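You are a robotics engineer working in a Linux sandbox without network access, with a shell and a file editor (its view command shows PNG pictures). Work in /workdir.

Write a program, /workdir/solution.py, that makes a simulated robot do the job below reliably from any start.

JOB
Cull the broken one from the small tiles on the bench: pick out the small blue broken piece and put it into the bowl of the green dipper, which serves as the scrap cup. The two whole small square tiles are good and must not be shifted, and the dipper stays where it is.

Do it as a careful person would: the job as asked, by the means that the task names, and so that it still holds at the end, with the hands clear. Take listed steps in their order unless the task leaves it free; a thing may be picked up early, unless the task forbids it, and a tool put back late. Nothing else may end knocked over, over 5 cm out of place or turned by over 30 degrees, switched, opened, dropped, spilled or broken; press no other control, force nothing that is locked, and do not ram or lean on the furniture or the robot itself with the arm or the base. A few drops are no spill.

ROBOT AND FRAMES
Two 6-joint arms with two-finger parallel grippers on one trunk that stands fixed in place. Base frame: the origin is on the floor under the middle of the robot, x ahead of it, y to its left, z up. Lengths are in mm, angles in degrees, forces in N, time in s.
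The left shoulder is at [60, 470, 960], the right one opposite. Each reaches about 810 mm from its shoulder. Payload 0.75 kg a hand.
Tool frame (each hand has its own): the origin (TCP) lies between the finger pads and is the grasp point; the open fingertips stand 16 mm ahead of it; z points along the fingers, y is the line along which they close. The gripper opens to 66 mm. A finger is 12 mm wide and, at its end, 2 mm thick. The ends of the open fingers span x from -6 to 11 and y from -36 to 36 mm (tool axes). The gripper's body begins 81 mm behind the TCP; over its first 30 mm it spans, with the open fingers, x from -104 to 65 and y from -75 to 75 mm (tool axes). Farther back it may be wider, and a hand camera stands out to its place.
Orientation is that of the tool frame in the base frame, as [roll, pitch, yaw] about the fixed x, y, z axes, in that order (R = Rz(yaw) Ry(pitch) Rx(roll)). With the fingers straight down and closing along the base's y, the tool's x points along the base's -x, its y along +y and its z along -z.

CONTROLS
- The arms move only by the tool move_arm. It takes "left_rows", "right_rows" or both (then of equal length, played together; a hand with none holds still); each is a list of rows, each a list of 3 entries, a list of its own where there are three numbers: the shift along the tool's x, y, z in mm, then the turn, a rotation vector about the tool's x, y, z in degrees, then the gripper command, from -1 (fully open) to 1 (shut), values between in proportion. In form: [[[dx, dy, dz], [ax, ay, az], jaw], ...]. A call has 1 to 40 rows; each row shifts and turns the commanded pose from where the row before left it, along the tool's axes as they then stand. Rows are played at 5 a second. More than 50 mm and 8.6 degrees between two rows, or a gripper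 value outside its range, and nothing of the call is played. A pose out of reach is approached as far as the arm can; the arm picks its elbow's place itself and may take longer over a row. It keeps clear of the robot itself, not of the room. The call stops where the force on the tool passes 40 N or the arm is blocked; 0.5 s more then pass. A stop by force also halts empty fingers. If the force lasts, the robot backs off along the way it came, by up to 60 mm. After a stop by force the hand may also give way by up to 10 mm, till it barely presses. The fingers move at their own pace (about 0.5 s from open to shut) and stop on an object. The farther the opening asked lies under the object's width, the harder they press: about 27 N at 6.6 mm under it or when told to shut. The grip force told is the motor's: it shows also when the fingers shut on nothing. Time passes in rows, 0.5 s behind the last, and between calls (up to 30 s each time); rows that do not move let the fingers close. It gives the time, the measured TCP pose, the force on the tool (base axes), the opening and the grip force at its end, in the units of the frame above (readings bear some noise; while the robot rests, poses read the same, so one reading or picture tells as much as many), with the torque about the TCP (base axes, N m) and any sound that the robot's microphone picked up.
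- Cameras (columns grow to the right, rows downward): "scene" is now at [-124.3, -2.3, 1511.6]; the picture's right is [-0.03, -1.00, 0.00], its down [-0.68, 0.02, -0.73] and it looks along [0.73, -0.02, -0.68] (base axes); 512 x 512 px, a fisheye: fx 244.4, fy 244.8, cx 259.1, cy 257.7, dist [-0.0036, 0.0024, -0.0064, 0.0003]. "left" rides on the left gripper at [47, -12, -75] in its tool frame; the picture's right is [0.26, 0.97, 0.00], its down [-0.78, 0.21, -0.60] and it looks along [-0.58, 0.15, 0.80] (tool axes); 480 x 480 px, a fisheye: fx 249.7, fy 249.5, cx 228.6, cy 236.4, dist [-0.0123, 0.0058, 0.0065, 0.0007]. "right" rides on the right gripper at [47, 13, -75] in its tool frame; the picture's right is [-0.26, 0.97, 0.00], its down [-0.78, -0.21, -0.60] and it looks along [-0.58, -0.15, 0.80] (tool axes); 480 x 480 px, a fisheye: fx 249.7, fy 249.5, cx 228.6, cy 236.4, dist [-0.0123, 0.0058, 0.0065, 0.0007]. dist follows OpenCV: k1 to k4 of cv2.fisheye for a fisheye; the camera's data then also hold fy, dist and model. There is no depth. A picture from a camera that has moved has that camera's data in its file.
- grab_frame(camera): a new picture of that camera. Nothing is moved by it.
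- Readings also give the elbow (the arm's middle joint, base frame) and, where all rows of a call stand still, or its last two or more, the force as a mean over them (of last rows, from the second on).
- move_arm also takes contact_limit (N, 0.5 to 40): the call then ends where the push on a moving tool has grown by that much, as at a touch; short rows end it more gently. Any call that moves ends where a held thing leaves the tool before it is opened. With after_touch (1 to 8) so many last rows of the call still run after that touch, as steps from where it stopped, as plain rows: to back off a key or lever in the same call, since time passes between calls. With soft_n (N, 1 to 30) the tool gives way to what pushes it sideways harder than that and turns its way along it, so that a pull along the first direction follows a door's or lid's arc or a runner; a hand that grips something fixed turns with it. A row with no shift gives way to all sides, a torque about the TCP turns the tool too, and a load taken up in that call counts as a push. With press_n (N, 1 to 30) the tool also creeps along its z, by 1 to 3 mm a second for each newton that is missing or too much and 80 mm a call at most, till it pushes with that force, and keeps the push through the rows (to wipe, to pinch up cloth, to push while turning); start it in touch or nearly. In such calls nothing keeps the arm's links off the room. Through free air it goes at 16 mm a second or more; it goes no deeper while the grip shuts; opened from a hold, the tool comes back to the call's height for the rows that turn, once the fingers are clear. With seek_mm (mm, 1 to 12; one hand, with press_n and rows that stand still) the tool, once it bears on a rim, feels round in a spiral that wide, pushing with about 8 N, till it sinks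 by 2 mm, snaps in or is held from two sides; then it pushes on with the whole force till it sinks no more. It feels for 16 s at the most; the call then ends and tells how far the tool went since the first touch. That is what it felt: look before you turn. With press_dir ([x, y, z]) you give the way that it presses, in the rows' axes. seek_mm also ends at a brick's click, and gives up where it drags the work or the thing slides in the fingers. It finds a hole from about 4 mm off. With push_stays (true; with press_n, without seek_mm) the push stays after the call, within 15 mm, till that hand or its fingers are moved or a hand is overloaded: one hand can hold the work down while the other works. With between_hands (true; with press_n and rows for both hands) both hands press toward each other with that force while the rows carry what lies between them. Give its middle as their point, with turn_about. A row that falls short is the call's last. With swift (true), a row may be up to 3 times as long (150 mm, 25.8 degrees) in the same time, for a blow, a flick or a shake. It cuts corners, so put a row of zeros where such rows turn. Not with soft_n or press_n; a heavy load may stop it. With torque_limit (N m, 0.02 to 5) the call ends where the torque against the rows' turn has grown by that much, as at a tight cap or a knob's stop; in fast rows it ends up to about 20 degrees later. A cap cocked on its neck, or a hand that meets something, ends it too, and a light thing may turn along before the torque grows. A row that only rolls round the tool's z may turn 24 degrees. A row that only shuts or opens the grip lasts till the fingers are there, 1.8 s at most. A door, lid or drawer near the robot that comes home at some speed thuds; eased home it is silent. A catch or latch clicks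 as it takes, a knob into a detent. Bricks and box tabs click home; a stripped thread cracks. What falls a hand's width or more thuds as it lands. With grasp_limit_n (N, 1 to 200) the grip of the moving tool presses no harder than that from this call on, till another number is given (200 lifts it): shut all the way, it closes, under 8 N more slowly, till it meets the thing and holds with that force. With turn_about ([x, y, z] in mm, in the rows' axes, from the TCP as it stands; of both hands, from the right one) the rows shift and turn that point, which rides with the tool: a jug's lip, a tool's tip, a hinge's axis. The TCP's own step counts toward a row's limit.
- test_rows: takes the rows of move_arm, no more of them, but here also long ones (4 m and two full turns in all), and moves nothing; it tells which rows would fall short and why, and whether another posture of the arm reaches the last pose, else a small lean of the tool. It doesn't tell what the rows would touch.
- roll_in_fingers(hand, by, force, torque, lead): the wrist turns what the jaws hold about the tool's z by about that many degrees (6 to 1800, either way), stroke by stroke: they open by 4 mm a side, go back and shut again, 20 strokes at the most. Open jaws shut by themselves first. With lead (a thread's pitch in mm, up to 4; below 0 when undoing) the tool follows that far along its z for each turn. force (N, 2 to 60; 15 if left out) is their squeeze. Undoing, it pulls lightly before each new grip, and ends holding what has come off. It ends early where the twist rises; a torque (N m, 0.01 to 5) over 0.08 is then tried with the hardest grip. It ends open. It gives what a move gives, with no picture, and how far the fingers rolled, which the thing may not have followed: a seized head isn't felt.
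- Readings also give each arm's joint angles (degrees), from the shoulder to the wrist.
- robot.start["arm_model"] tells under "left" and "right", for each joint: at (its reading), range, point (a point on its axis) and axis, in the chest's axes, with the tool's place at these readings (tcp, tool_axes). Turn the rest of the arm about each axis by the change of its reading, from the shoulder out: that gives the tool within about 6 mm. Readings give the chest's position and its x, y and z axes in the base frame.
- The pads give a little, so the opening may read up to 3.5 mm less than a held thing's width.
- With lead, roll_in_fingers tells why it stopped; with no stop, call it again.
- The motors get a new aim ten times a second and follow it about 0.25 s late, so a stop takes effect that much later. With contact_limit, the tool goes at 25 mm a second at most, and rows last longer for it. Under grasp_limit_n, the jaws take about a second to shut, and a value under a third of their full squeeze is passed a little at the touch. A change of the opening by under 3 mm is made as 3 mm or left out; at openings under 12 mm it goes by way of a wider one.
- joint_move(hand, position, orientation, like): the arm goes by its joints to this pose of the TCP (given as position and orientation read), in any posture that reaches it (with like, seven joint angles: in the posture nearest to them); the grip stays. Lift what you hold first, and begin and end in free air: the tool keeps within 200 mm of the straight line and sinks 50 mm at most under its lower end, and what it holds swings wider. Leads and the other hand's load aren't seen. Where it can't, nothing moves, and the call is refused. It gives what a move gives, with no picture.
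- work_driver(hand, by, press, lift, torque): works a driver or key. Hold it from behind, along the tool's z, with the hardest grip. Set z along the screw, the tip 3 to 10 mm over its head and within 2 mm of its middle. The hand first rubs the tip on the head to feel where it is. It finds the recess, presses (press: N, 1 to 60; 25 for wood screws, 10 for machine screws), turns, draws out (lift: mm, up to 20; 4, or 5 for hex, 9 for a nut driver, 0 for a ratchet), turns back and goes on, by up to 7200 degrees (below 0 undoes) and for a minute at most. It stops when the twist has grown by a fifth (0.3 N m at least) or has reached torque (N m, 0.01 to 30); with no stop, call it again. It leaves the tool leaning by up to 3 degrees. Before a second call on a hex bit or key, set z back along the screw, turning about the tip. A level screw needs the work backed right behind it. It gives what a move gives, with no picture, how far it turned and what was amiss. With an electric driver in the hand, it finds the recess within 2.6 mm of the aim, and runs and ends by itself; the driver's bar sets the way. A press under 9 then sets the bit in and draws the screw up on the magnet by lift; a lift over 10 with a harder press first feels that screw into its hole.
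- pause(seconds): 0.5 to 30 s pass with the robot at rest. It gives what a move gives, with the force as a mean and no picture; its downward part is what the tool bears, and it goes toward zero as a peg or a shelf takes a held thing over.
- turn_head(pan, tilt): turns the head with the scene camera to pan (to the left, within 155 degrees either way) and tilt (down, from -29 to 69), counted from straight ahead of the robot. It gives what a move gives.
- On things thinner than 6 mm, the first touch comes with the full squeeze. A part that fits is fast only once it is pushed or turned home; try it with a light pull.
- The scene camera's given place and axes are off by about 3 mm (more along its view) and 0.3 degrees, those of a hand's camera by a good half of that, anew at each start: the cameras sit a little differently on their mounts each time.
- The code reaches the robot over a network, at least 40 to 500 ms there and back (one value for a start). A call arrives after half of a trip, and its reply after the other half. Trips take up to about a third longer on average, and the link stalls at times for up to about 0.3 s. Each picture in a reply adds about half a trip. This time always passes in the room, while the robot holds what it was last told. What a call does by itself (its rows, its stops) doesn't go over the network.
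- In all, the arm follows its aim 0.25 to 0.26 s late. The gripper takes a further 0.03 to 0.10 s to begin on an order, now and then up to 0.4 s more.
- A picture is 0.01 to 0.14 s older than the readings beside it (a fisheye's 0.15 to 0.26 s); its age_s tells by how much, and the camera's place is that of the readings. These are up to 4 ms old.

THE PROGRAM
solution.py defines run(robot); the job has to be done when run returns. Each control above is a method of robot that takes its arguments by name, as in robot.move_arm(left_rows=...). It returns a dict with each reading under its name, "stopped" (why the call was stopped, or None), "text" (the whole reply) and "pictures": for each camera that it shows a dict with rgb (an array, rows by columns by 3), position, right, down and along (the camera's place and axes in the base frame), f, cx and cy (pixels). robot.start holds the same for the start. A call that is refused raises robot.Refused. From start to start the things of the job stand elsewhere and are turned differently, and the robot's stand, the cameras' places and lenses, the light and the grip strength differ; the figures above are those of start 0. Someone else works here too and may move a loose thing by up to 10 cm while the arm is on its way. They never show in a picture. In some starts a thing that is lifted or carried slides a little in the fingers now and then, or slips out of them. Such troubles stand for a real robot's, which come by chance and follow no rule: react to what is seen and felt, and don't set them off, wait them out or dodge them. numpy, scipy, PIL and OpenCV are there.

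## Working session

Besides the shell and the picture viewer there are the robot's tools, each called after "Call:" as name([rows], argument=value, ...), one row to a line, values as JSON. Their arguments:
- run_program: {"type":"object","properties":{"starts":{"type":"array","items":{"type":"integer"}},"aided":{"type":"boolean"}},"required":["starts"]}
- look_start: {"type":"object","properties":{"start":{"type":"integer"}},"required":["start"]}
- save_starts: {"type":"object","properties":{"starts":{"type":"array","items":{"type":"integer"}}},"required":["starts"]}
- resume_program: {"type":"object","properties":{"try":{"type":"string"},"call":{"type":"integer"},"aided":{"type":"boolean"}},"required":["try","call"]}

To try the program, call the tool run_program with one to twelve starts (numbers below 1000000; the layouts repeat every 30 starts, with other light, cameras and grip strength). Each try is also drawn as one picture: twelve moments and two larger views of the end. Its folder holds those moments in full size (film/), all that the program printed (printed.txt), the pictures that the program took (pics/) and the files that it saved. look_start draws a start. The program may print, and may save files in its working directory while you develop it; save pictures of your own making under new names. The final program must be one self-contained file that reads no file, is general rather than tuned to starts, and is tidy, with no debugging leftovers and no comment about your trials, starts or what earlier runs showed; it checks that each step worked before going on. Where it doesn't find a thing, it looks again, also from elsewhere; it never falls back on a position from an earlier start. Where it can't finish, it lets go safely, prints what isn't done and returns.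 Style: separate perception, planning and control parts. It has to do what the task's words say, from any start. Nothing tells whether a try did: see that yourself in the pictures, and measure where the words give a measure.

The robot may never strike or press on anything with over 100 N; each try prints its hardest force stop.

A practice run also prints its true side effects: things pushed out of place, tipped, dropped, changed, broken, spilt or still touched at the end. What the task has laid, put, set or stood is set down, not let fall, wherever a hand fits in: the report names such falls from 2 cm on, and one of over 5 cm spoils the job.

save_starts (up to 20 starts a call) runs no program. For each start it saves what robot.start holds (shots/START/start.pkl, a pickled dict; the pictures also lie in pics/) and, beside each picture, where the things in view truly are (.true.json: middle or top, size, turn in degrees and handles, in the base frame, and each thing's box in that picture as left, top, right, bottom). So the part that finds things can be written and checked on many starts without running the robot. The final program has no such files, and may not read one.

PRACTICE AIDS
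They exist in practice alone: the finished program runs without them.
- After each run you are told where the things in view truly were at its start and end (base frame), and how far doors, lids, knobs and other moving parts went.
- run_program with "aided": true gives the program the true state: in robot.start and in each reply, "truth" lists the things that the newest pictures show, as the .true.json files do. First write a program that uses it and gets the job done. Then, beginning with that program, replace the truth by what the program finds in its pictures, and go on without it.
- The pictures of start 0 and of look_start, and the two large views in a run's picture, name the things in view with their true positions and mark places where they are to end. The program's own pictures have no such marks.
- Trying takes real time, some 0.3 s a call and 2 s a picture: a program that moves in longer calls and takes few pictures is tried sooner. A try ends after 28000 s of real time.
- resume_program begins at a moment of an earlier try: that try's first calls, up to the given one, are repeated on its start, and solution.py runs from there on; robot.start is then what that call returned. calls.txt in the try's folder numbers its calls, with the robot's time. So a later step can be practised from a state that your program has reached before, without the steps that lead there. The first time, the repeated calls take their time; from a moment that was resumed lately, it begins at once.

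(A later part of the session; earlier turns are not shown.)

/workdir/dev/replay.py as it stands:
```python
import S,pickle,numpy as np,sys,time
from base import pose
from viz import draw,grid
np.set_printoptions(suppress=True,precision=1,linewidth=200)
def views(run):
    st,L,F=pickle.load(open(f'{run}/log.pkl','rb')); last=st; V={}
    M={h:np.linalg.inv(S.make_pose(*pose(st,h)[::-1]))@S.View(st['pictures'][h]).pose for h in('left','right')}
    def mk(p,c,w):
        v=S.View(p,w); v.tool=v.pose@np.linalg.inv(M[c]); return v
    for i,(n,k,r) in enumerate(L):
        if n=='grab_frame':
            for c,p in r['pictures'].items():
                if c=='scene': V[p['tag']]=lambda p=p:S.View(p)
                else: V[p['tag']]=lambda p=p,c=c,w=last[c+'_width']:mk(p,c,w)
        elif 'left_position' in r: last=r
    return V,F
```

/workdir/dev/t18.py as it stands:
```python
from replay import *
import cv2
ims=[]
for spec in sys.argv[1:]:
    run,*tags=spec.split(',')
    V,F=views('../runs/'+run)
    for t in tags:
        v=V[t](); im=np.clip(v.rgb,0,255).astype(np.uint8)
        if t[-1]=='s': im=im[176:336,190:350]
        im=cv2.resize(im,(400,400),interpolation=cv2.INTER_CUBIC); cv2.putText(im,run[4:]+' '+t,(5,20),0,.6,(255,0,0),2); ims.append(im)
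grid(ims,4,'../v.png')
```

Call:
run_program(starts=[60,61,62,63,64,65,66,67,68,69,70,87])

```text
start 60: the program ran to its end; ended at 43 s after 20 calls; force stops 0; side effects: none; picture: runs/010_start60/film.png
truly, at the start (base frame, mm): broken tile piece middle [503.0, -133.0, 891.0], turned -90.0 degrees; green dipper middle [552.0, 17.0, 871.0], turned -95.0 degrees; small diamond tile middle [500.0, -130.0, 874.0], turned -90.0 degrees; small flower tile middle [500.0, -130.0, 858.0], turned -90.0 degrees; stirring stick middle [610.0, -197.0, 1006.0], turned -115.0 degrees; ladle middle [481.0, 381.0, 973.0], turned 99.0 degrees
truly, at the end (base frame, mm): broken tile piece middle [503.0, -133.0, 891.0], turned -90.0 degrees; green dipper middle [552.0, 17.0, 871.0], turned -95.0 degrees; ladle middle [481.0, 381.0, 973.0], turned 99.0 degrees; stirring stick middle [610.0, -197.0, 1006.0], turned -115.0 degrees; small diamond tile middle [500.0, -130.0, 874.0], turned -90.0 degrees; slurry basin middle [533.0, 447.0, 959.0], turned -90.0 degrees; small flower tile middle [500.0, -130.0, 858.0], turned -90.0 degrees; grey rag middle [699.0, -264.0, 1017.0], turned -120.0 degrees; wooden lath middle [535.0, -490.0, 858.0], turned -102.0 degrees
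[20] The broken piece lies in the dipper's bowl.

start 61: the program ran to its end; ended at 505 s after 118 calls; force stops 8, the hardest at 55 N; side effects: none; picture: runs/010_start61/film.png
truly, at the start (base frame, mm): broken tile piece middle [503.0, -133.0, 891.0], turned -90.0 degrees; green dipper middle [498.0, 71.0, 871.0], turned -113.0 degrees; small diamond tile middle [500.0, -130.0, 874.0], turned -90.0 degrees; small flower tile middle [500.0, -130.0, 858.0], turned -90.0 degrees; stirring stick middle [610.0, -197.0, 1006.0], turned -115.0 degrees; ladle middle [481.0, 381.0, 973.0], turned 99.0 degrees
truly, at the end (base frame, mm): broken tile piece middle [503.0, -133.0, 891.0], turned -90.0 degrees; green dipper middle [498.0, 71.0, 871.0], turned -113.0 degrees; ladle middle [414.0, 399.0, 963.0], turned 60.0 degrees; stirring stick middle [610.0, -197.0, 1006.0], turned -115.0 degrees; small diamond tile middle [500.0, -130.0, 874.0], turned -90.0 degrees; small flower tile middle [500.0, -130.0, 858.0], turned -90.0 degrees; slurry basin middle [513.0, 461.0, 959.0], turned -100.0 degrees; grey rag middle [699.0, -264.0, 1017.0], turned -120.0 degrees; wooden lath middle [535.0, -490.0, 858.0], turned -102.0 degrees
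[15] Setback: the piece is no longer where it was spotted.
[26] Setback: the left arm was stopped: stopped in row 21 (left hand): the force on the tool passed its limit at 40 N (the readings are from after the stop); the commanded pose is now the measured one.
[37] Setback: the left arm was stopped: stopped in row 21 (left hand): the force on the tool passed its limit at 40 N (the readings are from after the stop); the commanded pose is now the measured one.
[48] Setback: the left arm was stopped: stopped in row 21 (left hand): the force on the tool passed its limit at 51 N (the readings are from after the stop); the commanded pose is now the measured one.
[59] Setback: the left arm was stopped: stopped in row 21 (left hand): the force on the tool passed its limit at 55 N (the readings are from after the stop); the commanded pose is now the measured one.
[70] Setback: the left arm was stopped: stopped in row 21 (left hand): the force on the tool passed its limit at 50 N (the readings are from after the stop); the commanded pose is now the measured one.
[81] Setback: the left arm was stopped: stopped in row 21 (left hand): the force on the tool passed its limit at 40 N (the readings are from after the stop); the commanded pose is now the measured one.
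[92] Setback: the left arm was stopped: stopped in row 21 (left hand): the force on the tool passed its limit at 40 N (the readings are from after the stop); the commanded pose is now the measured one.
[103] Setback: the left arm was stopped: stopped in row 21 (left hand): the force on the tool passed its limit at 40 N (the readings are from after the stop); the commanded pose is now the measured one.
[115] Setback: the piece is no longer where it was spotted.
[118] Not done: the broken piece is not in the dipper's bowl.

start 62: the program ran to its end; ended at 189 s after 100 calls; force stops 0; side effects: none; picture: runs/010_start62/film.png
truly, at the start (base frame, mm): broken tile piece middle [553.0, -133.0, 891.0], turned -90.0 degrees; green dipper middle [547.0, 103.0, 871.0], turned 81.0 degrees; small diamond tile middle [550.0, -130.0, 874.0], turned -90.0 degrees; small flower tile middle [550.0, -130.0, 858.0], turned -90.0 degrees; stirring stick middle [660.0, -197.0, 1006.0], turned -115.0 degrees; ladle middle [531.0, 381.0, 973.0], turned 99.0 degrees
truly, at the end (base frame, mm): broken tile piece middle [562.0, 64.0, 876.0], turned -171.0 degrees; green dipper middle [553.0, 102.0, 872.0], turned 87.0 degrees; ladle middle [531.0, 381.0, 973.0], turned 99.0 degrees; small diamond tile middle [550.0, -130.0, 874.0], turned -90.0 degrees; stirring stick middle [660.0, -197.0, 1006.0], turned -115.0 degrees; slurry basin middle [583.0, 447.0, 959.0], turned -90.0 degrees; small flower tile middle [550.0, -130.0, 858.0], turned -90.0 degrees
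[100] The broken piece lies in the dipper's bowl.

start 63: the program ran to its end; ended at 247 s after 118 calls; force stops 1, the hardest at 40 N; side effects: none; picture: runs/010_start63/film.png
truly, at the start (base frame, mm): broken tile piece middle [553.0, -132.0, 891.0], turned -90.0 degrees; green dipper middle [568.0, 57.0, 871.0], turned 34.0 degrees; small diamond tile middle [550.0, -130.0, 874.0], turned -90.0 degrees; small flower tile middle [550.0, -130.0, 858.0], turned -90.0 degrees; stirring stick middle [660.0, -196.0, 1006.0], turned -115.0 degrees; ladle middle [531.0, 382.0, 973.0], turned 99.0 degrees
truly, at the end (base frame, mm): broken tile piece middle [545.0, 34.0, 876.0], turned 168.0 degrees; green dipper middle [569.0, 55.0, 871.0], turned 36.0 degrees; ladle middle [554.0, 395.0, 965.0], turned 99.0 degrees; small diamond tile middle [550.0, -130.0, 874.0], turned -90.0 degrees; slurry basin middle [581.0, 446.0, 959.0], turned -89.0 degrees; stirring stick middle [660.0, -196.0, 1006.0], turned -115.0 degrees; small flower tile middle [550.0, -130.0, 858.0], turned -90.0 degrees
[36] Setback: the left arm was stopped: stopped in row 18 (left hand): the force on the tool passed its limit at 40 N (the readings are from after the stop); the commanded pose is now the measured one.
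[49] Setback: the left arm was stopped: stopped in row 26 (left hand): the arm was blocked (hand on something outside); the commanded pose is now the measured one.
[118] The broken piece lies in the dipper's bowl.

start 64: the program ran to its end; ended at 152 s after 78 calls; force stops 0; side effects: none; picture: runs/010_start64/film.png
truly, at the start (base frame, mm): broken tile piece middle [453.0, -132.0, 891.0], turned -90.0 degrees; green dipper middle [444.0, 93.0, 871.0], turned 68.0 degrees; stirring stick middle [560.0, -196.0, 1006.0], turned -115.0 degrees; small diamond tile middle [450.0, -130.0, 874.0], turned -90.0 degrees; small flower tile middle [450.0, -130.0, 858.0], turned -90.0 degrees; grey rag middle [649.0, -263.0, 1017.0], turned -120.0 degrees; ladle middle [431.0, 382.0, 973.0], turned 99.0 degrees; round wooden lid middle [700.0, -170.0, 986.0], turned -90.0 degrees; rusty corner iron middle [708.0, -45.0, 1016.0], turned -78.0 degrees; wooden lath middle [485.0, -490.0, 858.0], turned -102.0 degrees
truly, at the end (base frame, mm): broken tile piece middle [449.0, 51.0, 876.0], turned 175.0 degrees; green dipper middle [449.0, 90.0, 872.0], turned 74.0 degrees; ladle middle [431.0, 382.0, 973.0], turned 99.0 degrees; stirring stick middle [560.0, -196.0, 1006.0], turned -115.0 degrees; slurry basin middle [483.0, 447.0, 959.0], turned -90.0 degrees; small diamond tile middle [450.0, -130.0, 874.0], turned -90.0 degrees; small flower tile middle [450.0, -130.0, 858.0], turned -90.0 degrees; grey rag middle [649.0, -263.0, 1017.0], turned -120.0 degrees; wooden lath middle [485.0, -490.0, 858.0], turned -102.0 degrees
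[78] The broken piece lies in the dipper's bowl.

start 65: the program ran to its end; ended at 199 s after 92 calls; force stops 0; side effects: none; picture: runs/010_start65/film.png
truly, at the start (base frame, mm): broken tile piece middle [503.0, -132.0, 891.0], turned -90.0 degrees; green dipper middle [469.0, 44.0, 862.0], turned 172.0 degrees; small diamond tile middle [500.0, -130.0, 874.0], turned -90.0 degrees; small flower tile middle [500.0, -130.0, 858.0], turned -90.0 degrees; stirring stick middle [610.0, -196.0, 1006.0], turned -115.0 degrees; ladle middle [481.0, 382.0, 973.0], turned 99.0 degrees; grey rag middle [699.0, -263.0, 1017.0], turned -120.0 degrees
truly, at the end (base frame, mm): broken tile piece middle [498.0, 37.0, 876.0], turned 37.0 degrees; green dipper middle [469.0, 44.0, 862.0], turned 172.0 degrees; ladle middle [481.0, 382.0, 973.0], turned 99.0 degrees; stirring stick middle [610.0, -196.0, 1006.0], turned -115.0 degrees; small diamond tile middle [500.0, -130.0, 874.0], turned -90.0 degrees; slurry basin middle [533.0, 447.0, 959.0], turned -90.0 degrees; small flower tile middle [500.0, -130.0, 858.0], turned -90.0 degrees; wooden lath middle [535.0, -490.0, 858.0], turned -102.0 degrees; grey rag middle [699.0, -263.0, 1017.0], turned -120.0 degrees
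[92] The broken piece lies in the dipper's bowl.

start 66: the program ran to its end; ended at 247 s after 122 calls; force stops 0; side effects: none; picture: runs/010_start66/film.png
truly, at the start (base frame, mm): broken tile piece middle [453.0, -132.0, 891.0], turned -90.0 degrees; green dipper middle [483.0, 43.0, 871.0], turned -107.0 degrees; stirring stick middle [560.0, -196.0, 1006.0], turned -115.0 degrees; small diamond tile middle [450.0, -130.0, 874.0], turned -90.0 degrees; small flower tile middle [450.0, -130.0, 858.0], turned -90.0 degrees; ladle middle [431.0, 382.0, 973.0], turned 99.0 degrees; grey rag middle [649.0, -263.0, 1017.0], turned -120.0 degrees; slurry basin middle [483.0, 447.0, 959.0], turned -90.0 degrees; round wooden lid middle [700.0, -170.0, 986.0], turned -90.0 degrees; rusty corner iron middle [708.0, -45.0, 1016.0], turned -78.0 degrees; grey bottle middle [724.0, 197.0, 1008.0], turned -176.0 degrees; wooden lath middle [485.0, -490.0, 858.0], turned -102.0 degrees
truly, at the end (base frame, mm): broken tile piece middle [498.0, 72.0, 876.0], turned 49.0 degrees; green dipper middle [484.0, 42.0, 871.0], turned -107.0 degrees; ladle middle [431.0, 382.0, 973.0], turned 99.0 degrees; stirring stick middle [560.0, -196.0, 1006.0], turned -115.0 degrees; small diamond tile middle [450.0, -130.0, 874.0], turned -90.0 degrees; slurry basin middle [483.0, 447.0, 959.0], turned -90.0 degrees; small flower tile middle [450.0, -130.0, 858.0], turned -90.0 degrees; grey rag middle [649.0, -263.0, 1017.0], turned -120.0 degrees; wooden lath middle [485.0, -490.0, 858.0], turned -102.0 degrees
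[68] Setback: the left hand could not be lined up with the piece.
[122] The broken piece lies in the dipper's bowl.

start 67: the program ran to its end; ended at 139 s after 80 calls; force stops 0; side effects: none; picture: runs/010_start67/film.png
truly, at the start (base frame, mm): broken tile piece middle [453.0, -182.0, 891.0], turned -90.0 degrees; green dipper middle [457.0, 3.0, 871.0], turned -125.0 degrees; small diamond tile middle [450.0, -180.0, 874.0], turned -90.0 degrees; small flower tile middle [450.0, -180.0, 858.0], turned -90.0 degrees; ladle middle [431.0, 332.0, 973.0], turned 99.0 degrees; stirring stick middle [560.0, -246.0, 1006.0], turned -115.0 degrees; slurry basin middle [483.0, 397.0, 959.0], turned -90.0 degrees; grey rag middle [649.0, -313.0, 1017.0], turned -120.0 degrees
truly, at the end (base frame, mm): broken tile piece middle [483.0, 27.0, 877.0], turned 118.0 degrees; green dipper middle [456.0, 4.0, 871.0], turned -124.0 degrees; ladle middle [431.0, 332.0, 973.0], turned 99.0 degrees; stirring stick middle [560.0, -246.0, 1006.0], turned -115.0 degrees; slurry basin middle [483.0, 397.0, 959.0], turned -90.0 degrees; small diamond tile middle [450.0, -180.0, 874.0], turned -90.0 degrees; small flower tile middle [450.0, -180.0, 858.0], turned -90.0 degrees; grey rag middle [649.0, -313.0, 1017.0], turned -120.0 degrees; wooden lath middle [485.0, -540.0, 858.0], turned -102.0 degrees; round wooden lid middle [700.0, -220.0, 986.0], turned -90.0 degrees
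[80] The broken piece lies in the dipper's bowl.

start 68: the program ran to its end; ended at 148 s after 77 calls; force stops 0; side effects: none; picture: runs/010_start68/film.png
truly, at the start (base frame, mm): broken tile piece middle [453.0, -182.0, 891.0], turned -90.0 degrees; green dipper middle [481.0, 24.0, 871.0], turned -62.0 degrees; small diamond tile middle [450.0, -180.0, 874.0], turned -90.0 degrees; stirring stick middle [560.0, -246.0, 1006.0], turned -115.0 degrees; small flower tile middle [450.0, -180.0, 858.0], turned -90.0 degrees; ladle middle [431.0, 332.0, 973.0], turned 99.0 degrees; grey rag middle [649.0, -313.0, 1017.0], turned -120.0 degrees; round wooden lid middle [700.0, -220.0, 986.0], turned -90.0 degrees; rusty corner iron middle [708.0, -95.0, 1016.0], turned -78.0 degrees; slurry basin middle [483.0, 397.0, 959.0], turned -90.0 degrees
truly, at the end (base frame, mm): broken tile piece middle [475.0, 63.0, 876.0], turned -168.0 degrees; green dipper middle [483.0, 25.0, 872.0], turned -64.0 degrees; ladle middle [431.0, 332.0, 973.0], turned 99.0 degrees; stirring stick middle [560.0, -246.0, 1006.0], turned -115.0 degrees; slurry basin middle [483.0, 397.0, 959.0], turned -90.0 degrees; small diamond tile middle [450.0, -180.0, 874.0], turned -90.0 degrees; small flower tile middle [450.0, -180.0, 858.0], turned -90.0 degrees; grey rag middle [649.0, -313.0, 1017.0], turned -120.0 degrees; wooden lath middle [485.0, -540.0, 858.0], turned -102.0 degrees
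[77] The broken piece lies in the dipper's bowl.

start 69: the program ran to its end; ended at 143 s after 84 calls; force stops 0; side effects: none; picture: runs/010_start69/film.png
truly, at the start (base frame, mm): broken tile piece middle [503.0, -132.0, 891.0], turned -90.0 degrees; green dipper middle [494.0, 101.0, 871.0], turned 63.0 degrees; small diamond tile middle [500.0, -130.0, 874.0], turned -90.0 degrees; small flower tile middle [500.0, -130.0, 858.0], turned -90.0 degrees; stirring stick middle [610.0, -196.0, 1006.0], turned -115.0 degrees; ladle middle [481.0, 382.0, 973.0], turned 99.0 degrees; grey rag middle [699.0, -263.0, 1017.0], turned -120.0 degrees
truly, at the end (base frame, mm): broken tile piece middle [468.0, 73.0, 876.0], turned -60.0 degrees; green dipper middle [491.0, 102.0, 872.0], turned 60.0 degrees; ladle middle [481.0, 382.0, 973.0], turned 99.0 degrees; stirring stick middle [610.0, -196.0, 1006.0], turned -115.0 degrees; small diamond tile middle [500.0, -130.0, 874.0], turned -90.0 degrees; slurry basin middle [533.0, 447.0, 959.0], turned -90.0 degrees; small flower tile middle [500.0, -130.0, 858.0], turned -90.0 degrees; wooden lath middle [535.0, -490.0, 858.0], turned -102.0 degrees; grey rag middle [699.0, -263.0, 1017.0], turned -120.0 degrees
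[84] The broken piece lies in the dipper's bowl.

start 70: the program ran to its end; ended at 144 s after 77 calls; force stops 0; side effects: none; picture: runs/010_start70/film.png
truly, at the start (base frame, mm): broken tile piece middle [503.0, -132.0, 891.0], turned -90.0 degrees; green dipper middle [518.0, 57.0, 871.0], turned -52.0 degrees; small diamond tile middle [500.0, -130.0, 874.0], turned -90.0 degrees; small flower tile middle [500.0, -130.0, 858.0], turned -90.0 degrees; stirring stick middle [610.0, -196.0, 1006.0], turned -115.0 degrees; ladle middle [481.0, 382.0, 973.0], turned 99.0 degrees; grey rag middle [699.0, -263.0, 1017.0], turned -120.0 degrees; round wooden lid middle [750.0, -170.0, 986.0], turned -90.0 degrees
truly, at the end (base frame, mm): broken tile piece middle [496.0, 87.0, 876.0], turned -178.0 degrees; green dipper middle [514.0, 60.0, 871.0], turned -51.0 degrees; ladle middle [481.0, 382.0, 973.0], turned 99.0 degrees; stirring stick middle [610.0, -196.0, 1006.0], turned -115.0 degrees; small diamond tile middle [500.0, -130.0, 874.0], turned -90.0 degrees; slurry basin middle [533.0, 447.0, 959.0], turned -90.0 degrees; small flower tile middle [500.0, -130.0, 858.0], turned -90.0 degrees; wooden lath middle [535.0, -490.0, 858.0], turned -102.0 degrees; grey rag middle [699.0, -263.0, 1017.0], turned -120.0 degrees
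[77] The broken piece lies in the dipper's bowl.

start 87: the program ran to its end; ended at 417 s after 122 calls; force stops 13, the hardest at 52 N; side effects: offcut is still touched; picture: runs/010_start87/film.png
truly, at the start (base frame, mm): broken tile piece middle [503.0, -183.0, 891.0], turned -90.0 degrees; green dipper middle [510.0, -30.0, 871.0], turned -79.0 degrees; small diamond tile middle [500.0, -180.0, 874.0], turned -90.0 degrees; small flower tile middle [500.0, -180.0, 858.0], turned -90.0 degrees; stirring stick middle [610.0, -247.0, 1006.0], turned -115.0 degrees; ladle middle [481.0, 331.0, 973.0], turned 99.0 degrees; grey rag middle [699.0, -314.0, 1017.0], turned -120.0 degrees; slurry basin middle [533.0, 397.0, 959.0], turned -90.0 degrees
truly, at the end (base frame, mm): broken tile piece middle [620.0, -125.0, 1008.0], turned 74.0 degrees; green dipper middle [510.0, -30.0, 871.0], turned -79.0 degrees; stirring stick middle [667.0, -238.0, 1006.0], turned -131.0 degrees; rusty corner iron middle [775.0, -99.0, 1016.0], turned -81.0 degrees; round wooden lid middle [760.0, -224.0, 986.0], turned -93.0 degrees; upturned steel tray middle [788.0, -135.0, 912.0], turned -90.0 degrees; small diamond tile middle [500.0, -180.0, 874.0], turned -90.0 degrees; small flower tile middle [500.0, -180.0, 858.0], turned -90.0 degrees; grey rag middle [704.0, -314.0, 1017.0], turned -123.0 degrees; pink pot middle [856.0, -286.0, 1073.0], turned -93.0 degrees; grey bottle middle [774.0, 147.0, 1008.0], turned -176.0 degrees; ladle middle [481.0, 331.0, 973.0], turned 99.0 degrees; star sample tile middle [936.0, -78.0, 1049.0], turned -90.0 degrees; slurry basin middle [533.0, 397.0, 959.0], turned -90.0 degrees; diamond sample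 tile middle [917.0, 72.0, 1049.0], turned -90.0 degrees; flower sample tile middle [936.0, 78.0, 1049.0], turned -90.0 degrees
d): the force on the tool passed its limit at 40 N (the readings are from after the stop); the commanded pose is now the measured one.
[51] Setback: the right arm was stopped: stopped in row 36 (right hand): the force on the tool passed its limit at 40 N (the readings are from after the stop); the commanded pose is now the measured one.
[60] Setback: the right arm was stopped: stopped in row 33 (right hand): the force on the tool passed its limit at 43 N (the readings are from after the stop); the commanded pose is now the measured one.
[69] Setback: the right arm was stopped: stopped in row 33 (right hand): the force on the tool passed its limit at 42 N (the readings are from after the stop); the commanded pose is now the measured one.
[78] Setback: the right arm was stopped: stopped in row 33 (right hand): the force on the tool passed its limit at 42 N (the readings are from after the stop); the commanded pose is now the measured one.
[87] Setback: the right arm was stopped: stopped in row 34 (right hand): the force on the tool passed its limit at 44 N (the readings are from after the stop); the commanded pose is now the measured one.
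[96] Setback: the right arm was stopped: stopped in row 34 (right hand): the force on the tool passed its limit at 41 N (the readings are from after the stop); the commanded pose is now the measured one.
[105] Setback: the right arm was stopped: stopped in row 33 (right hand): the force on the tool passed its limit at 40 N (the readings are from after the stop); the commanded pose is now the measured one.
[114] Setback: the right arm was stopped: stopped in row 33 (right hand): the force on the tool passed its limit at 41 N (the readings are from after the stop); the commanded pose is now the measured one.
[116] Setback: the right arm was stopped: stopped in row 12 (right hand): the force on the tool passed its limit at 41 N (the readings are from after the stop); the commanded pose is now the measured one.
[118] Setback: the right arm was stopped: stopped in row 12 (right hand): the force on the tool passed its limit at 41 N (the readings are from after the stop); the commanded pose is now the measured one.
[120] Setback: the right arm was stopped: stopped in row 14 (right hand): the force on the tool passed its limit at 42 N (the readings are from after the stop); the commanded pose is now the measured one.
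[120] Not done: the hands could not be brought clear.
[122] Not done: the broken piece is not in the dipper's bowl.
```

```bash
cd /workdir/runs; cut -c1-170 010_start60/dev.txt; echo; head -24 010_start61/dev.txt | cut -c1-170; echo; head -50 010_start63/dev.txt | cut -c1-170 | grep -v "^ [0-9]* t=.*n=[345] "
```

```text
 1 t=3.0 right n=11 [283.2, -265.3, 1138.7] F [10.2, 10.1, 7.3] w 65.9 0.1 q [ 42  -9  85   0 105  42]   
 2 t=6.3 left n=12 [280.6, 268.4, 1136.7] F [11.3, -11.5, 9.5] w 65.9 0.0 q [ 42 -10  86   0 104  42]   
   [4s] spot_piece None
   [6s] spot_piece None
   [8s] spot_piece None
 9 t=18.2 right n=20 [466.0, -132.6, 1129.7] F [-12.5, -11.7, -7.0] w 65.9 0.1 q [ 45  33  30 -13 103 -50]   
   [10r] spot_piece [ 489. -132.  885.]
   [12s] spot_bowl [594.  60. 920.]
 13 t=26.1 right n=20 [283.2, -267.3, 1137.1] F [10.7, 9.1, 7.5] w 65.9 0.1 q [ 42  -9  85   0 104  42]   
 14 t=30.5 left n=18 [468.0, 46.6, 1002.5] F [2.2, -3.5, 7.3] w 65.9 0.1 q [ 48  22  80 -11  38 -13]   
 16 t=34.8 left n=14 [591.3, 118.4, 1052.2] F [7.1, -4.8, 7.8] w 65.9 0.1 q [ 32  32  54   5  54 -36]   
        tilt 24 to -87
   [17l] find_bowl q=1.00 (array([554.5,  57.6, 915.2]), array([-39.1,  -2.6,  -4.8])) [24.2  1.2  0. ]
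      blue 77.75
      blue 208.75
 18 t=40.8 left n=20 [284.3, 268.9, 1135.8] F [12.1, -8.7, 8.1] w 65.9 0.1 q [ 42  -9  86   0 104  42]   
>>> The broken piece lies in the dipper's bowl.

 1 t=3.2 right n=12 [283.5, -266.4, 1136.7] F [10.4, 10.1, 7.4] w 65.9 0.0 q [ 42  -9  85   0 104  42]   
 2 t=6.2 left n=11 [281.3, 270.1, 1137.1] F [9.0, -9.4, 8.5] w 65.9 0.0 q [ 42 -10  86   0 104  42]   
   [4s] spot_piece [426. 247. 885.]
   [6s] spot_bowl [523. 117. 920.]
 7 t=14.4 left n=17 [458.2, 57.6, 1030.6] F [11.1, -13.3, 8.1] w 65.9 0.1 q [47 32 50 -3 78 10]   
 9 t=18.7 left n=15 [547.7, 180.5, 1024.7] F [25.4, -15.6, 8.4] w 65.9 0.2 q [30 32 52  3 78 -8]   
        tilt 22 to -102
   [10l] find_bowl q=1.00 (array([509.7, 106.3, 923.5]), array([-13.1, -10.5,   3.5])) [21.1 -4.4  0. ]
      blue 0.0
      blue 0.0
 11 t=46.9 left n=17 [285.5, 267.9, 1137.0] F [10.3, -9.2, 7.6] w 65.9 0.1 q [ 42  -9  85   0 104  42]   
   [13s] spot_piece [425. 249. 885.]
 14 t=53.7 left n=21 [401.7, 249.7, 1006.0] F [-9.9, -5.9, 27.5] w 65.6 0.1 q [ 32  -2 105   1  58 -62]   
   [15l] find_resting_piece q=0.46 (array([467.8, 239.6, 909.7]), array([43.2, -9.4, 24.7])) 
   [15l] spot_piece None
>>> Setback: the piece is no longer where it was spotted.
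 16 t=64.0 left n=22 [281.1, 269.8, 1133.7] F [1.5, -2.1, -8.0] w 65.9 0.1 q [ 42  -9  86   0 104  42]   
   [18s] spot_bowl [523. 117. 920.]
 19 t=70.7 right n=20 [397.5, 99.0, 1020.9] F [-5.4, -10.1, 0.3] w 65.9 0.0 q [ 62  32  64 -13  35  17]   
 21 t=74.8 right n=14 [513.5, 5.2, 1017.3] F [9.1, 9.9, 5.6] w 65.9 0.1 q [ 44  32  66  11  34 -14]   
        tilt 21 to -94
   [22r] find_bowl q=1.00 (array([516.6,  90.5, 920. ]), array([ -6.1, -26.1,  -0. ])) [21.1 -1.3  0. ]
      blue 0.0
      blue 0.0

 1 t=2.4 right n=8 [282.6, -266.9, 1136.9] F [8.4, 9.8, 6.5] w 65.9 0.2 q [ 42  -9  85   0 104  42]   
 2 t=5.7 left n=12 [282.1, 268.4, 1138.4] F [8.4, -10.3, 7.1] w 65.9 0.0 q [ 42  -9  85   0 104  42]   
   [4s] spot_piece [ 578. -132.  885.]
   [6s] spot_bowl [544.  32. 920.]
 7 t=13.8 left n=18 [458.8, -2.7, 1032.2] F [-15.7, 18.4, -6.6] w 65.9 0.1 q [51 35 48 -5 68 10]   
 9 t=17.2 left n=11 [555.4, 109.0, 1020.8] F [-6.7, 4.1, -8.1] w 65.9 0.0 q [35 35 51  5 66 -8]   
        tilt 17 to 45
   [10l] find_bowl q=0.96 (array([541.1,  37.8, 923. ]), array([-3.2,  5.7,  3. ])) [-12.   12.1   0. ]
      blue 10.5
      blue 0.0
 11 t=29.3 left n=18 [283.5, 269.3, 1136.0] F [9.8, -9.3, 8.2] w 65.9 0.0 q [ 42 -10  86   0 104  42]   
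   [13s] spot_piece [ 578. -132.  885.]
 14 t=36.1 right n=21 [558.7, -142.9, 969.1] F [14.6, 9.3, 5.9] w 65.9 0.0 q [ 33  43  42   0  80 -58]   
   [15r] find_resting_piece q=0.78 (array([ 554. , -130.2,  883.7]), array([-24. ,   1.7,  -1.3])) 
   [20r] track_resting_piece q=0.73 (array([ 552.3, -129.3,  884.1]), array([-1.8,  0.9,  0.4])) [-0.1 -0.9  0.5]
      gap 45 miss [-0.8 -2.9 -0.7]
   [25r] track_resting_piece q=0.73 (array([ 550.1, -127.4,  882.8]), array([-2.2,  1.9, -1.3])) [-0.2  0.2  0.2]
      gap 22 miss [-0.3 -2.6 -2.4]
 26 t=54.4 right n=6 [551.3, -135.3, 904.0] F [3.3, 2.4, 5.4] w 60.1 0.0 q [ 33  45  51   4  72 -60]   
   [29r] track_resting_piece q=0.69 (array([ 548.2, -124.9,  883.3]), array([-1.9,  2.5,  0.5])) [0.3 0.1 0.3]
      gap 0 miss [ 0.4 -2.6  1.4]
 31 t=61.5 right n=6 [545.3, -135.1, 948.2] F [-3.0, -1.7, -9.2] w 43.3 32.0 q [ 33  46  40   4  84 -58]   
   [32r] track_held_piece q=0.73 (array([ 542.9, -123.4,  928.4]), array([-0.8,  2.5, -3.3])) [ 2.2  2.3 -0.5]
 33 t=66.8 right n=16 [572.1, -23.1, 1009.8] F [11.3, 6.5, 2.9] w 43.3 31.4 q [ 32  43  50  43  49 -78]   
   [35r] track_held_piece q=0.68 (array([565. , -19.7, 988.1]), array([ -5.3, -19.9,  -2.1])) [-69.1   4.2 -23.5]
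 36 t=75.1 left n=35 [500.4, 182.3, 1142.9] F [13.0, -3.5, 2.2] w 65.9 0.0 q [ 12  21  89 101  80 -30] stopped in row 18 (left hand): the force on the tool passed its lim
>>> Setback: the left arm was stopped: stopped in row 18 (left hand): the force on the tool passed its limit at 40 N (the readings are from after the stop); the commanded
 37 t=80.8 left n=24 [277.1, 268.2, 1141.6] F [10.2, -8.9, 10.7] w 65.9 0.0 q [ 43 -10  85  -1 106  43]   
 38 t=82.8 right n=6 [569.5, -22.0, 1056.6] F [-18.2, -10.8, -8.8] w 43.3 31.3 q [ 32  43  41  39  56 -72]   
   [40s] spot_bowl [544.  32. 920.]
 41 t=88.3 right n=15 [440.7, 53.7, 1017.7] F [-10.5, -16.7, -8.3] w 42.4 29.8 q [56 36 54 -8 52 12]   
 43 t=92.5 right n=15 [546.2, -49.9, 1007.4] F [-1.7, 0.2, -6.1] w 42.4 29.3 q [ 39  35  56   6  52 -10]   
        tilt 21 to 52
   [44r] find_bowl q=1.00 (array([535. ,  46.5, 916.5]), array([-9.5, 14.8, -3.5])) [-16.7  12.9   0. ]
   [45r] track_held_piece q=0.77 (array([ 549. ,  -36.7, 1003. ]), array([9.1, 7.7, 0. ])) [ 56.  -47.5   2.6]
 46 t=105.3 right n=12 [571.8, -13.8, 1012.3] F [3.5, 3.1, 5.1] w 42.4 29.4 q [ 34  43  50  42  46 -77]   
   [48r] track_held_piece q=0.59 (array([ 566. ,  -30. , 1002.3]), array([ -6. , -28.7,   6.8])) [-36.    5.4 -11.3]
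```

```bash
cd /workdir/runs; head -62 010_start87/dev.txt | cut -c1-170| grep -v "^ [0-9]* t=.*n=[345] "; cd ../dev; python3 t18.py 010_start60,4s,8l,10l,20s 010_start61,4s,13s,15l,8l
```

```text
 1 t=2.4 right n=8 [282.9, -267.3, 1138.2] F [8.9, 9.8, 7.7] w 66.0 0.1 q [ 42  -9  85   0 104  42]   
 2 t=5.5 left n=12 [283.9, 266.6, 1139.2] F [10.2, -9.5, 6.8] w 66.0 0.1 q [ 42  -9  85   0 104  42]   
   [4s] spot_piece None
   [6s] spot_piece [ 663. -391.  885.]
   [8s] spot_bowl [498.  16. 920.]
 9 t=15.4 right n=18 [411.9, 46.1, 1033.6] F [-16.6, -25.0, -10.9] w 66.0 0.1 q [57 38 44 -5 70 10]   
 11 t=18.6 right n=11 [518.6, -56.1, 1016.7] F [-3.1, -1.4, -8.4] w 66.0 0.2 q [41 37 48  4 68 -8]   
        tilt 22 to -62
   [12r] find_bowl q=1.00 (array([499.1,   1.5, 919.9]), array([  0.7, -14.6,  -0.1])) [19.  10.3  0. ]
      blue 0.0
      blue 0.0
 13 t=32.8 right n=17 [283.6, -265.7, 1136.3] F [10.1, 9.2, 7.8] w 66.0 0.1 q [ 42  -9  85   0 104  42]   
   [15s] spot_piece [ 508. -176.  885.]
 16 t=39.3 right n=21 [488.6, -189.2, 981.5] F [2.9, 2.1, 7.3] w 66.0 0.1 q [ 33  21  78   0  66 -58]   
   [17r] find_resting_piece q=0.85 (array([ 494.5, -180.5,  888.7]), array([-13.7,  -4.2,   3.7])) 
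 19 t=45.8 right n=8 [503.6, -202.8, 940.4] F [-21.0, -8.2, -3.4] w 60.0 0.1 q [ 24  33  66  18  80 -73]   
   [21r] track_resting_piece q=0.72 (array([ 495.5, -178.1,  893.7]), array([1. , 2.4, 5. ])) [-1.5 -3.   0.3]
      gap 45 miss [ 3.  -1.9  4.5]
   [26r] track_resting_piece q=0.70 (array([ 496.3, -178.9,  892.8]), array([ 0.8, -0.8, -0.9])) [-0.3  0.  -0.2]
      gap 22 miss [-2.6  1.3  2.4]
   [31r] track_resting_piece q=0.72 (array([ 497. , -179. ,  892.4]), array([ 0.7, -0. , -0.3])) [ 0.7 -0.3 -0.9]
      gap 0 miss [-2.3  1.2  3.2]
   [35r] track_resting_piece q=0.73 (array([ 497. , -179.2,  893.1]), array([-0. , -0.2,  0.7])) [-0.7  0.6  0.7]
      gap 0 miss [-2.3 -0.  -0.7]
 37 t=69.2 right n=6 [494.1, -189.8, 967.2] F [-1.5, -0.8, -9.2] w 42.7 21.0 q [ 27  32  63  16  83 -69]   
   [38r] track_held_piece q=0.85 (array([ 486.6, -179.8,  951.7]), array([-1.6,  1.1, -1. ])) [ 0.8 -0.1 -1.7]
 39 t=84.7 right n=28 [609.4, -76.3, 925.9] F [-18.2, -13.5, 0.9] w 42.7 20.5 q [ 42  58  29 -25  67  47]   
 40 t=87.0 right n=8 [614.8, -71.4, 903.8] F [-2.7, 7.2, 21.2] w 42.5 20.5 q [ 42  60  30 -27  64  50]   
>>> Setback: the right arm was stopped: stopped in row 5 (right hand): the force on the tool passed its limit at 52 N (the readings are from after the stop); the commande
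 42 t=90.3 right n=9 [604.6, -72.6, 898.3] F [-25.2, -24.2, -3.2] w 42.5 21.2 q [ 43  58  35 -28  63  51] stopped in row 4 (right hand): the force on the tool passed its 
>>> Setback: the right arm was stopped: stopped in row 4 (right hand): the force on the tool passed its limit at 40 N (the readings are from after the stop); the commande
 43 t=93.6 right n=13 [576.5, -100.5, 1025.3] F [17.8, 16.8, 1.2] w 42.5 20.7 q [ 43  46  32 -25  78  44]   
   [45s] spot_bowl [499.  15. 920.]
 46 t=99.7 right n=19 [414.0, 30.9, 1016.1] F [-6.4, -10.6, -8.9] w 42.5 20.7 q [56 34 52 -6 65 11]   
 48 t=103.7 right n=15 [519.1, -74.3, 1020.4] F [-7.0, -4.8, -9.3] w 42.5 20.6 q [40 33 54  4 65 -8]   
        tilt 22 to -61
   [49r] find_bowl q=0.92 (array([499.2,   1.2, 920. ]), array([ -0. , -14.3,  -0. ])) [19.  10.4  0. ]
   [50r] track_held_piece q=0.96 (array([ 517. ,  -68.5, 1022. ]), array([-7.7, -7.9, 10.4])) [ 46.5 -43.3  -0.5]
 51 t=131.6 right n=38 [608.5, -121.6, 1012.0] F [12.1, 6.3, 4.8] w 42.7 20.7 q [ 28  48  30  17  74 144] stopped in row 36 (right hand): the force on the tool passed its
>>> Setback: the right arm was stopped: stopped in row 36 (right hand): the force on the tool passed its limit at 40 N (the readings are from after the stop); the command
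 52 t=133.5 right n=6 [591.0, -131.2, 1039.7] F [18.0, 10.5, 0.2] w 42.7 20.7 q [ 28  44  32  16  78 145]   
   [54s] spot_bowl [499.  16. 920.]
 55 t=142.3 right n=33 [408.6, 30.3, 1034.4] F [-10.5, -18.8, -7.9] w 42.7 20.7 q [57 33 52 -6 66 11]   
 57 t=146.4 right n=15 [516.2, -72.0, 1021.8] F [-5.1, -4.4, -9.1] w 42.7 20.6 q [40 33 54  3 66 -7]   
        tilt 21 to -61
   [58r] find_bowl q=0.92 (array([498.8,   1.2, 919.8]), array([ -0.2, -14.9,  -0.2])) [18.9 10.3  0. ]
   [59r] track_held_piece q=0.94 (array([ 514.1,  -65.7, 1022.6]), array([0.5, 0.4, 0.2])) [-2.8  3.1  0.6]Traceback (most recent call last):
  File "/workdir/dev/t18.py", line 8, in <module>
    v=V[t](); im=np.clip(v.rgb,0,255).astype(np.uint8)
      ~^^^
KeyError: '8l'
```

```bash
cd /workdir/dev; python3 t18.py 010_start60,4s,15l,17l,10r 010_start61,4s,15l 010_start63,4s,35r 010_start87,4s,6s,15s 010_start66,4s
```

```text
(no output)
```

View /workdir/v.png

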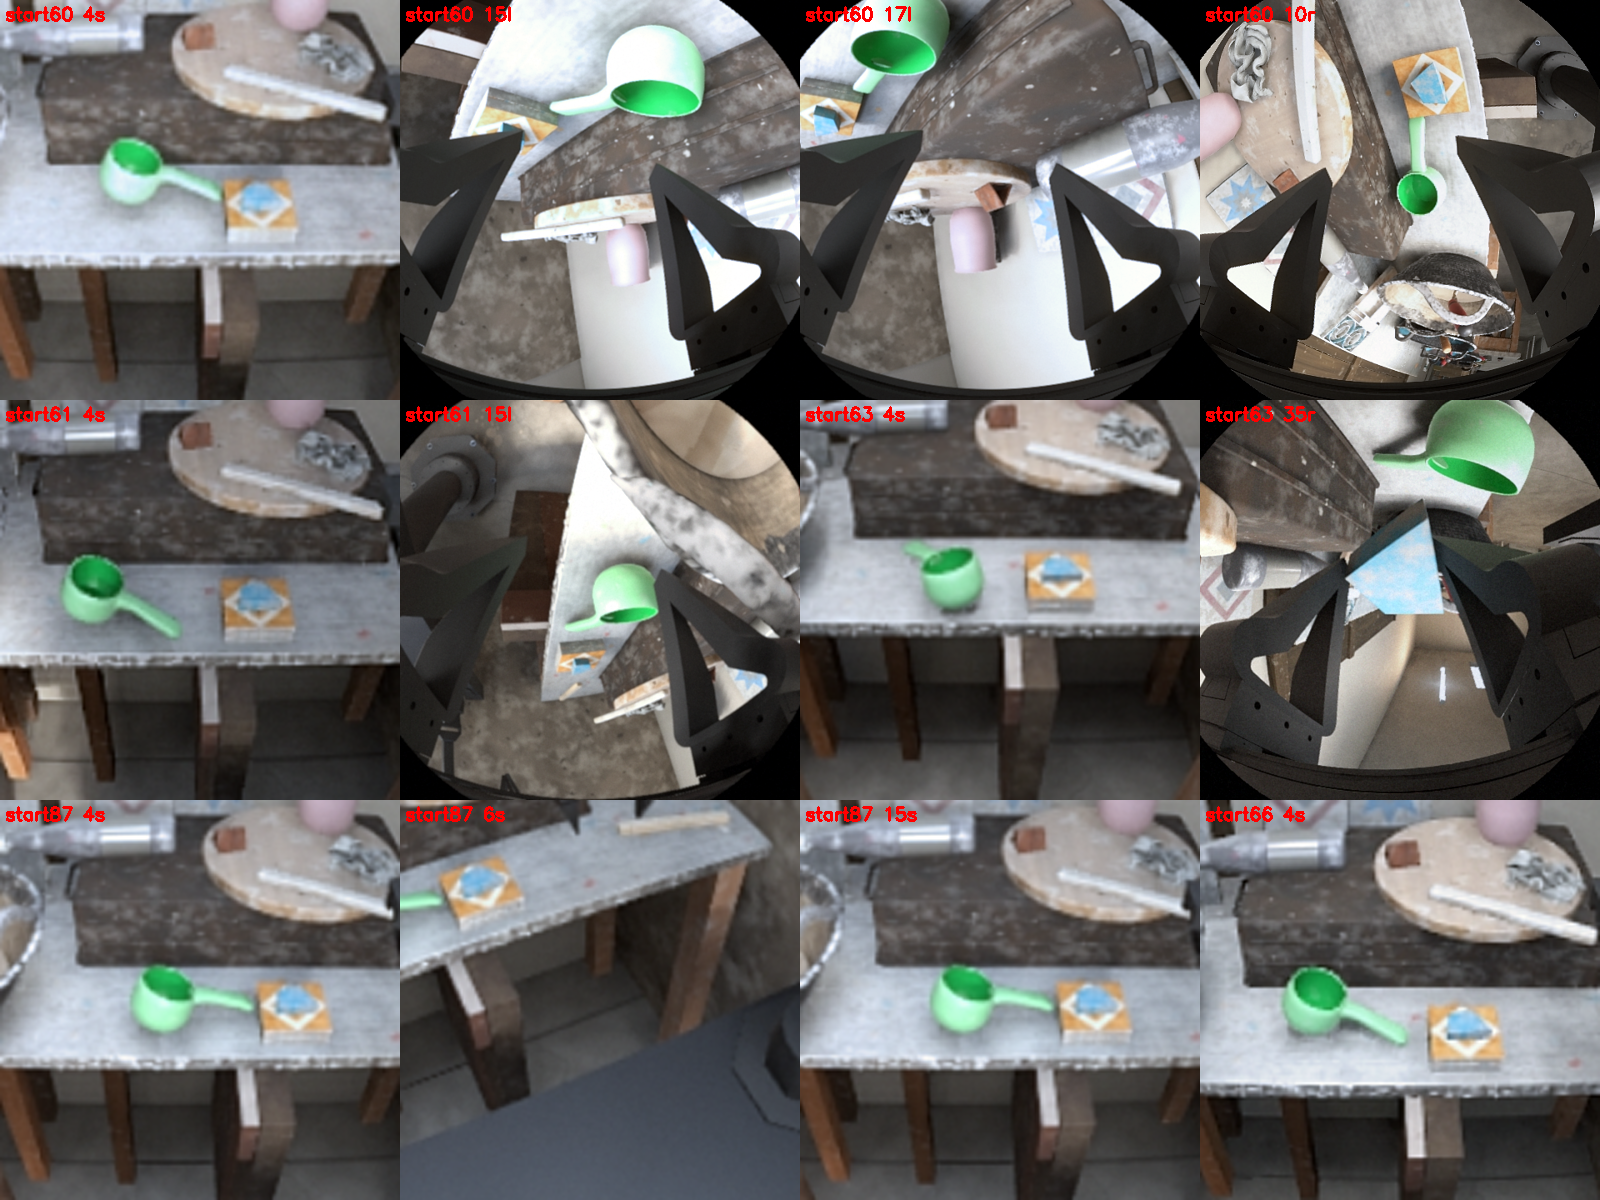

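Call:
save_starts(starts=[100,101,102,103,104,105,106,107,108,109,110,111,112,113,114,115,116,117,118,119])

```text
shots/100: start.pkl, pics/000_scene.true.json, pics/000_right.true.json, pics/000_left.true.json
shots/101: start.pkl, pics/000_scene.true.json, pics/000_right.true.json, pics/000_left.true.json
shots/102: start.pkl, pics/000_scene.true.json, pics/000_right.true.json, pics/000_left.true.json
shots/103: start.pkl, pics/000_scene.true.json, pics/000_right.true.json, pics/000_left.true.json
shots/104: start.pkl, pics/000_scene.true.json, pics/000_right.true.json, pics/000_left.true.json
shots/105: start.pkl, pics/000_scene.true.json, pics/000_right.true.json, pics/000_left.true.json
shots/106: start.pkl, pics/000_scene.true.json, pics/000_right.true.json, pics/000_left.true.json
shots/107: start.pkl, pics/000_scene.true.json, pics/000_right.true.json, pics/000_left.true.json
shots/108: start.pkl, pics/000_scene.true.json, pics/000_right.true.json, pics/000_left.true.json
shots/109: start.pkl, pics/000_scene.true.json, pics/000_right.true.json, pics/000_left.true.json
shots/110: start.pkl, pics/000_scene.true.json, pics/000_right.true.json, pics/000_left.true.json
shots/111: start.pkl, pics/000_scene.true.json, pics/000_right.true.json, pics/000_left.true.json
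shots/112: start.pkl, pics/000_scene.true.json, pics/000_right.true.json, pics/000_left.true.json
shots/113: start.pkl, pics/000_scene.true.json, pics/000_right.true.json, pics/000_left.true.json
shots/114: start.pkl, pics/000_scene.true.json, pics/000_right.true.json, pics/000_left.true.json
shots/115: start.pkl, pics/000_scene.true.json, pics/000_right.true.json, pics/000_left.true.json
shots/116: start.pkl, pics/000_scene.true.json, pics/000_right.true.json, pics/000_left.true.json
shots/117: start.pkl, pics/000_scene.true.json, pics/000_right.true.json, pics/000_left.true.json
shots/118: start.pkl, pics/000_scene.true.json, pics/000_right.true.json, pics/000_left.true.json
shots/119: start.pkl, pics/000_scene.true.json, pics/000_right.true.json, pics/000_left.true.json
```

Call:
save_starts(starts=[120,121,122,123,124,125,126,127,128,129,130,131,132,133,134,135,136,137,138,139])

```text
shots/120: start.pkl, pics/000_scene.true.json, pics/000_right.true.json, pics/000_left.true.json
shots/121: start.pkl, pics/000_scene.true.json, pics/000_right.true.json, pics/000_left.true.json
shots/122: start.pkl, pics/000_scene.true.json, pics/000_right.true.json, pics/000_left.true.json
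shots/123: start.pkl, pics/000_scene.true.json, pics/000_right.true.json, pics/000_left.true.json
shots/124: start.pkl, pics/000_scene.true.json, pics/000_right.true.json, pics/000_left.true.json
shots/125: start.pkl, pics/000_scene.true.json, pics/000_right.true.json, pics/000_left.true.json
shots/126: start.pkl, pics/000_scene.true.json, pics/000_right.true.json, pics/000_left.true.json
shots/127: start.pkl, pics/000_scene.true.json, pics/000_right.true.json, pics/000_left.true.json
shots/128: start.pkl, pics/000_scene.true.json, pics/000_right.true.json, pics/000_left.true.json
shots/129: start.pkl, pics/000_scene.true.json, pics/000_right.true.json, pics/000_left.true.json
shots/130: start.pkl, pics/000_scene.true.json, pics/000_right.true.json, pics/000_left.true.json
shots/131: start.pkl, pics/000_scene.true.json, pics/000_right.true.json, pics/000_left.true.json
shots/132: start.pkl, pics/000_scene.true.json, pics/000_right.true.json, pics/000_left.true.json
shots/133: start.pkl, pics/000_scene.true.json, pics/000_right.true.json, pics/000_left.true.json
shots/134: start.pkl, pics/000_scene.true.json, pics/000_right.true.json, pics/000_left.true.json
shots/135: start.pkl, pics/000_scene.true.json, pics/000_right.true.json, pics/000_left.true.json
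shots/136: start.pkl, pics/000_scene.true.json, pics/000_right.true.json, pics/000_left.true.json
shots/137: start.pkl, pics/000_scene.true.json, pics/000_right.true.json, pics/000_left.true.json
shots/138: start.pkl, pics/000_scene.true.json, pics/000_right.true.json, pics/000_left.true.json
shots/139: start.pkl, pics/000_scene.true.json, pics/000_right.true.json, pics/000_left.true.json
```

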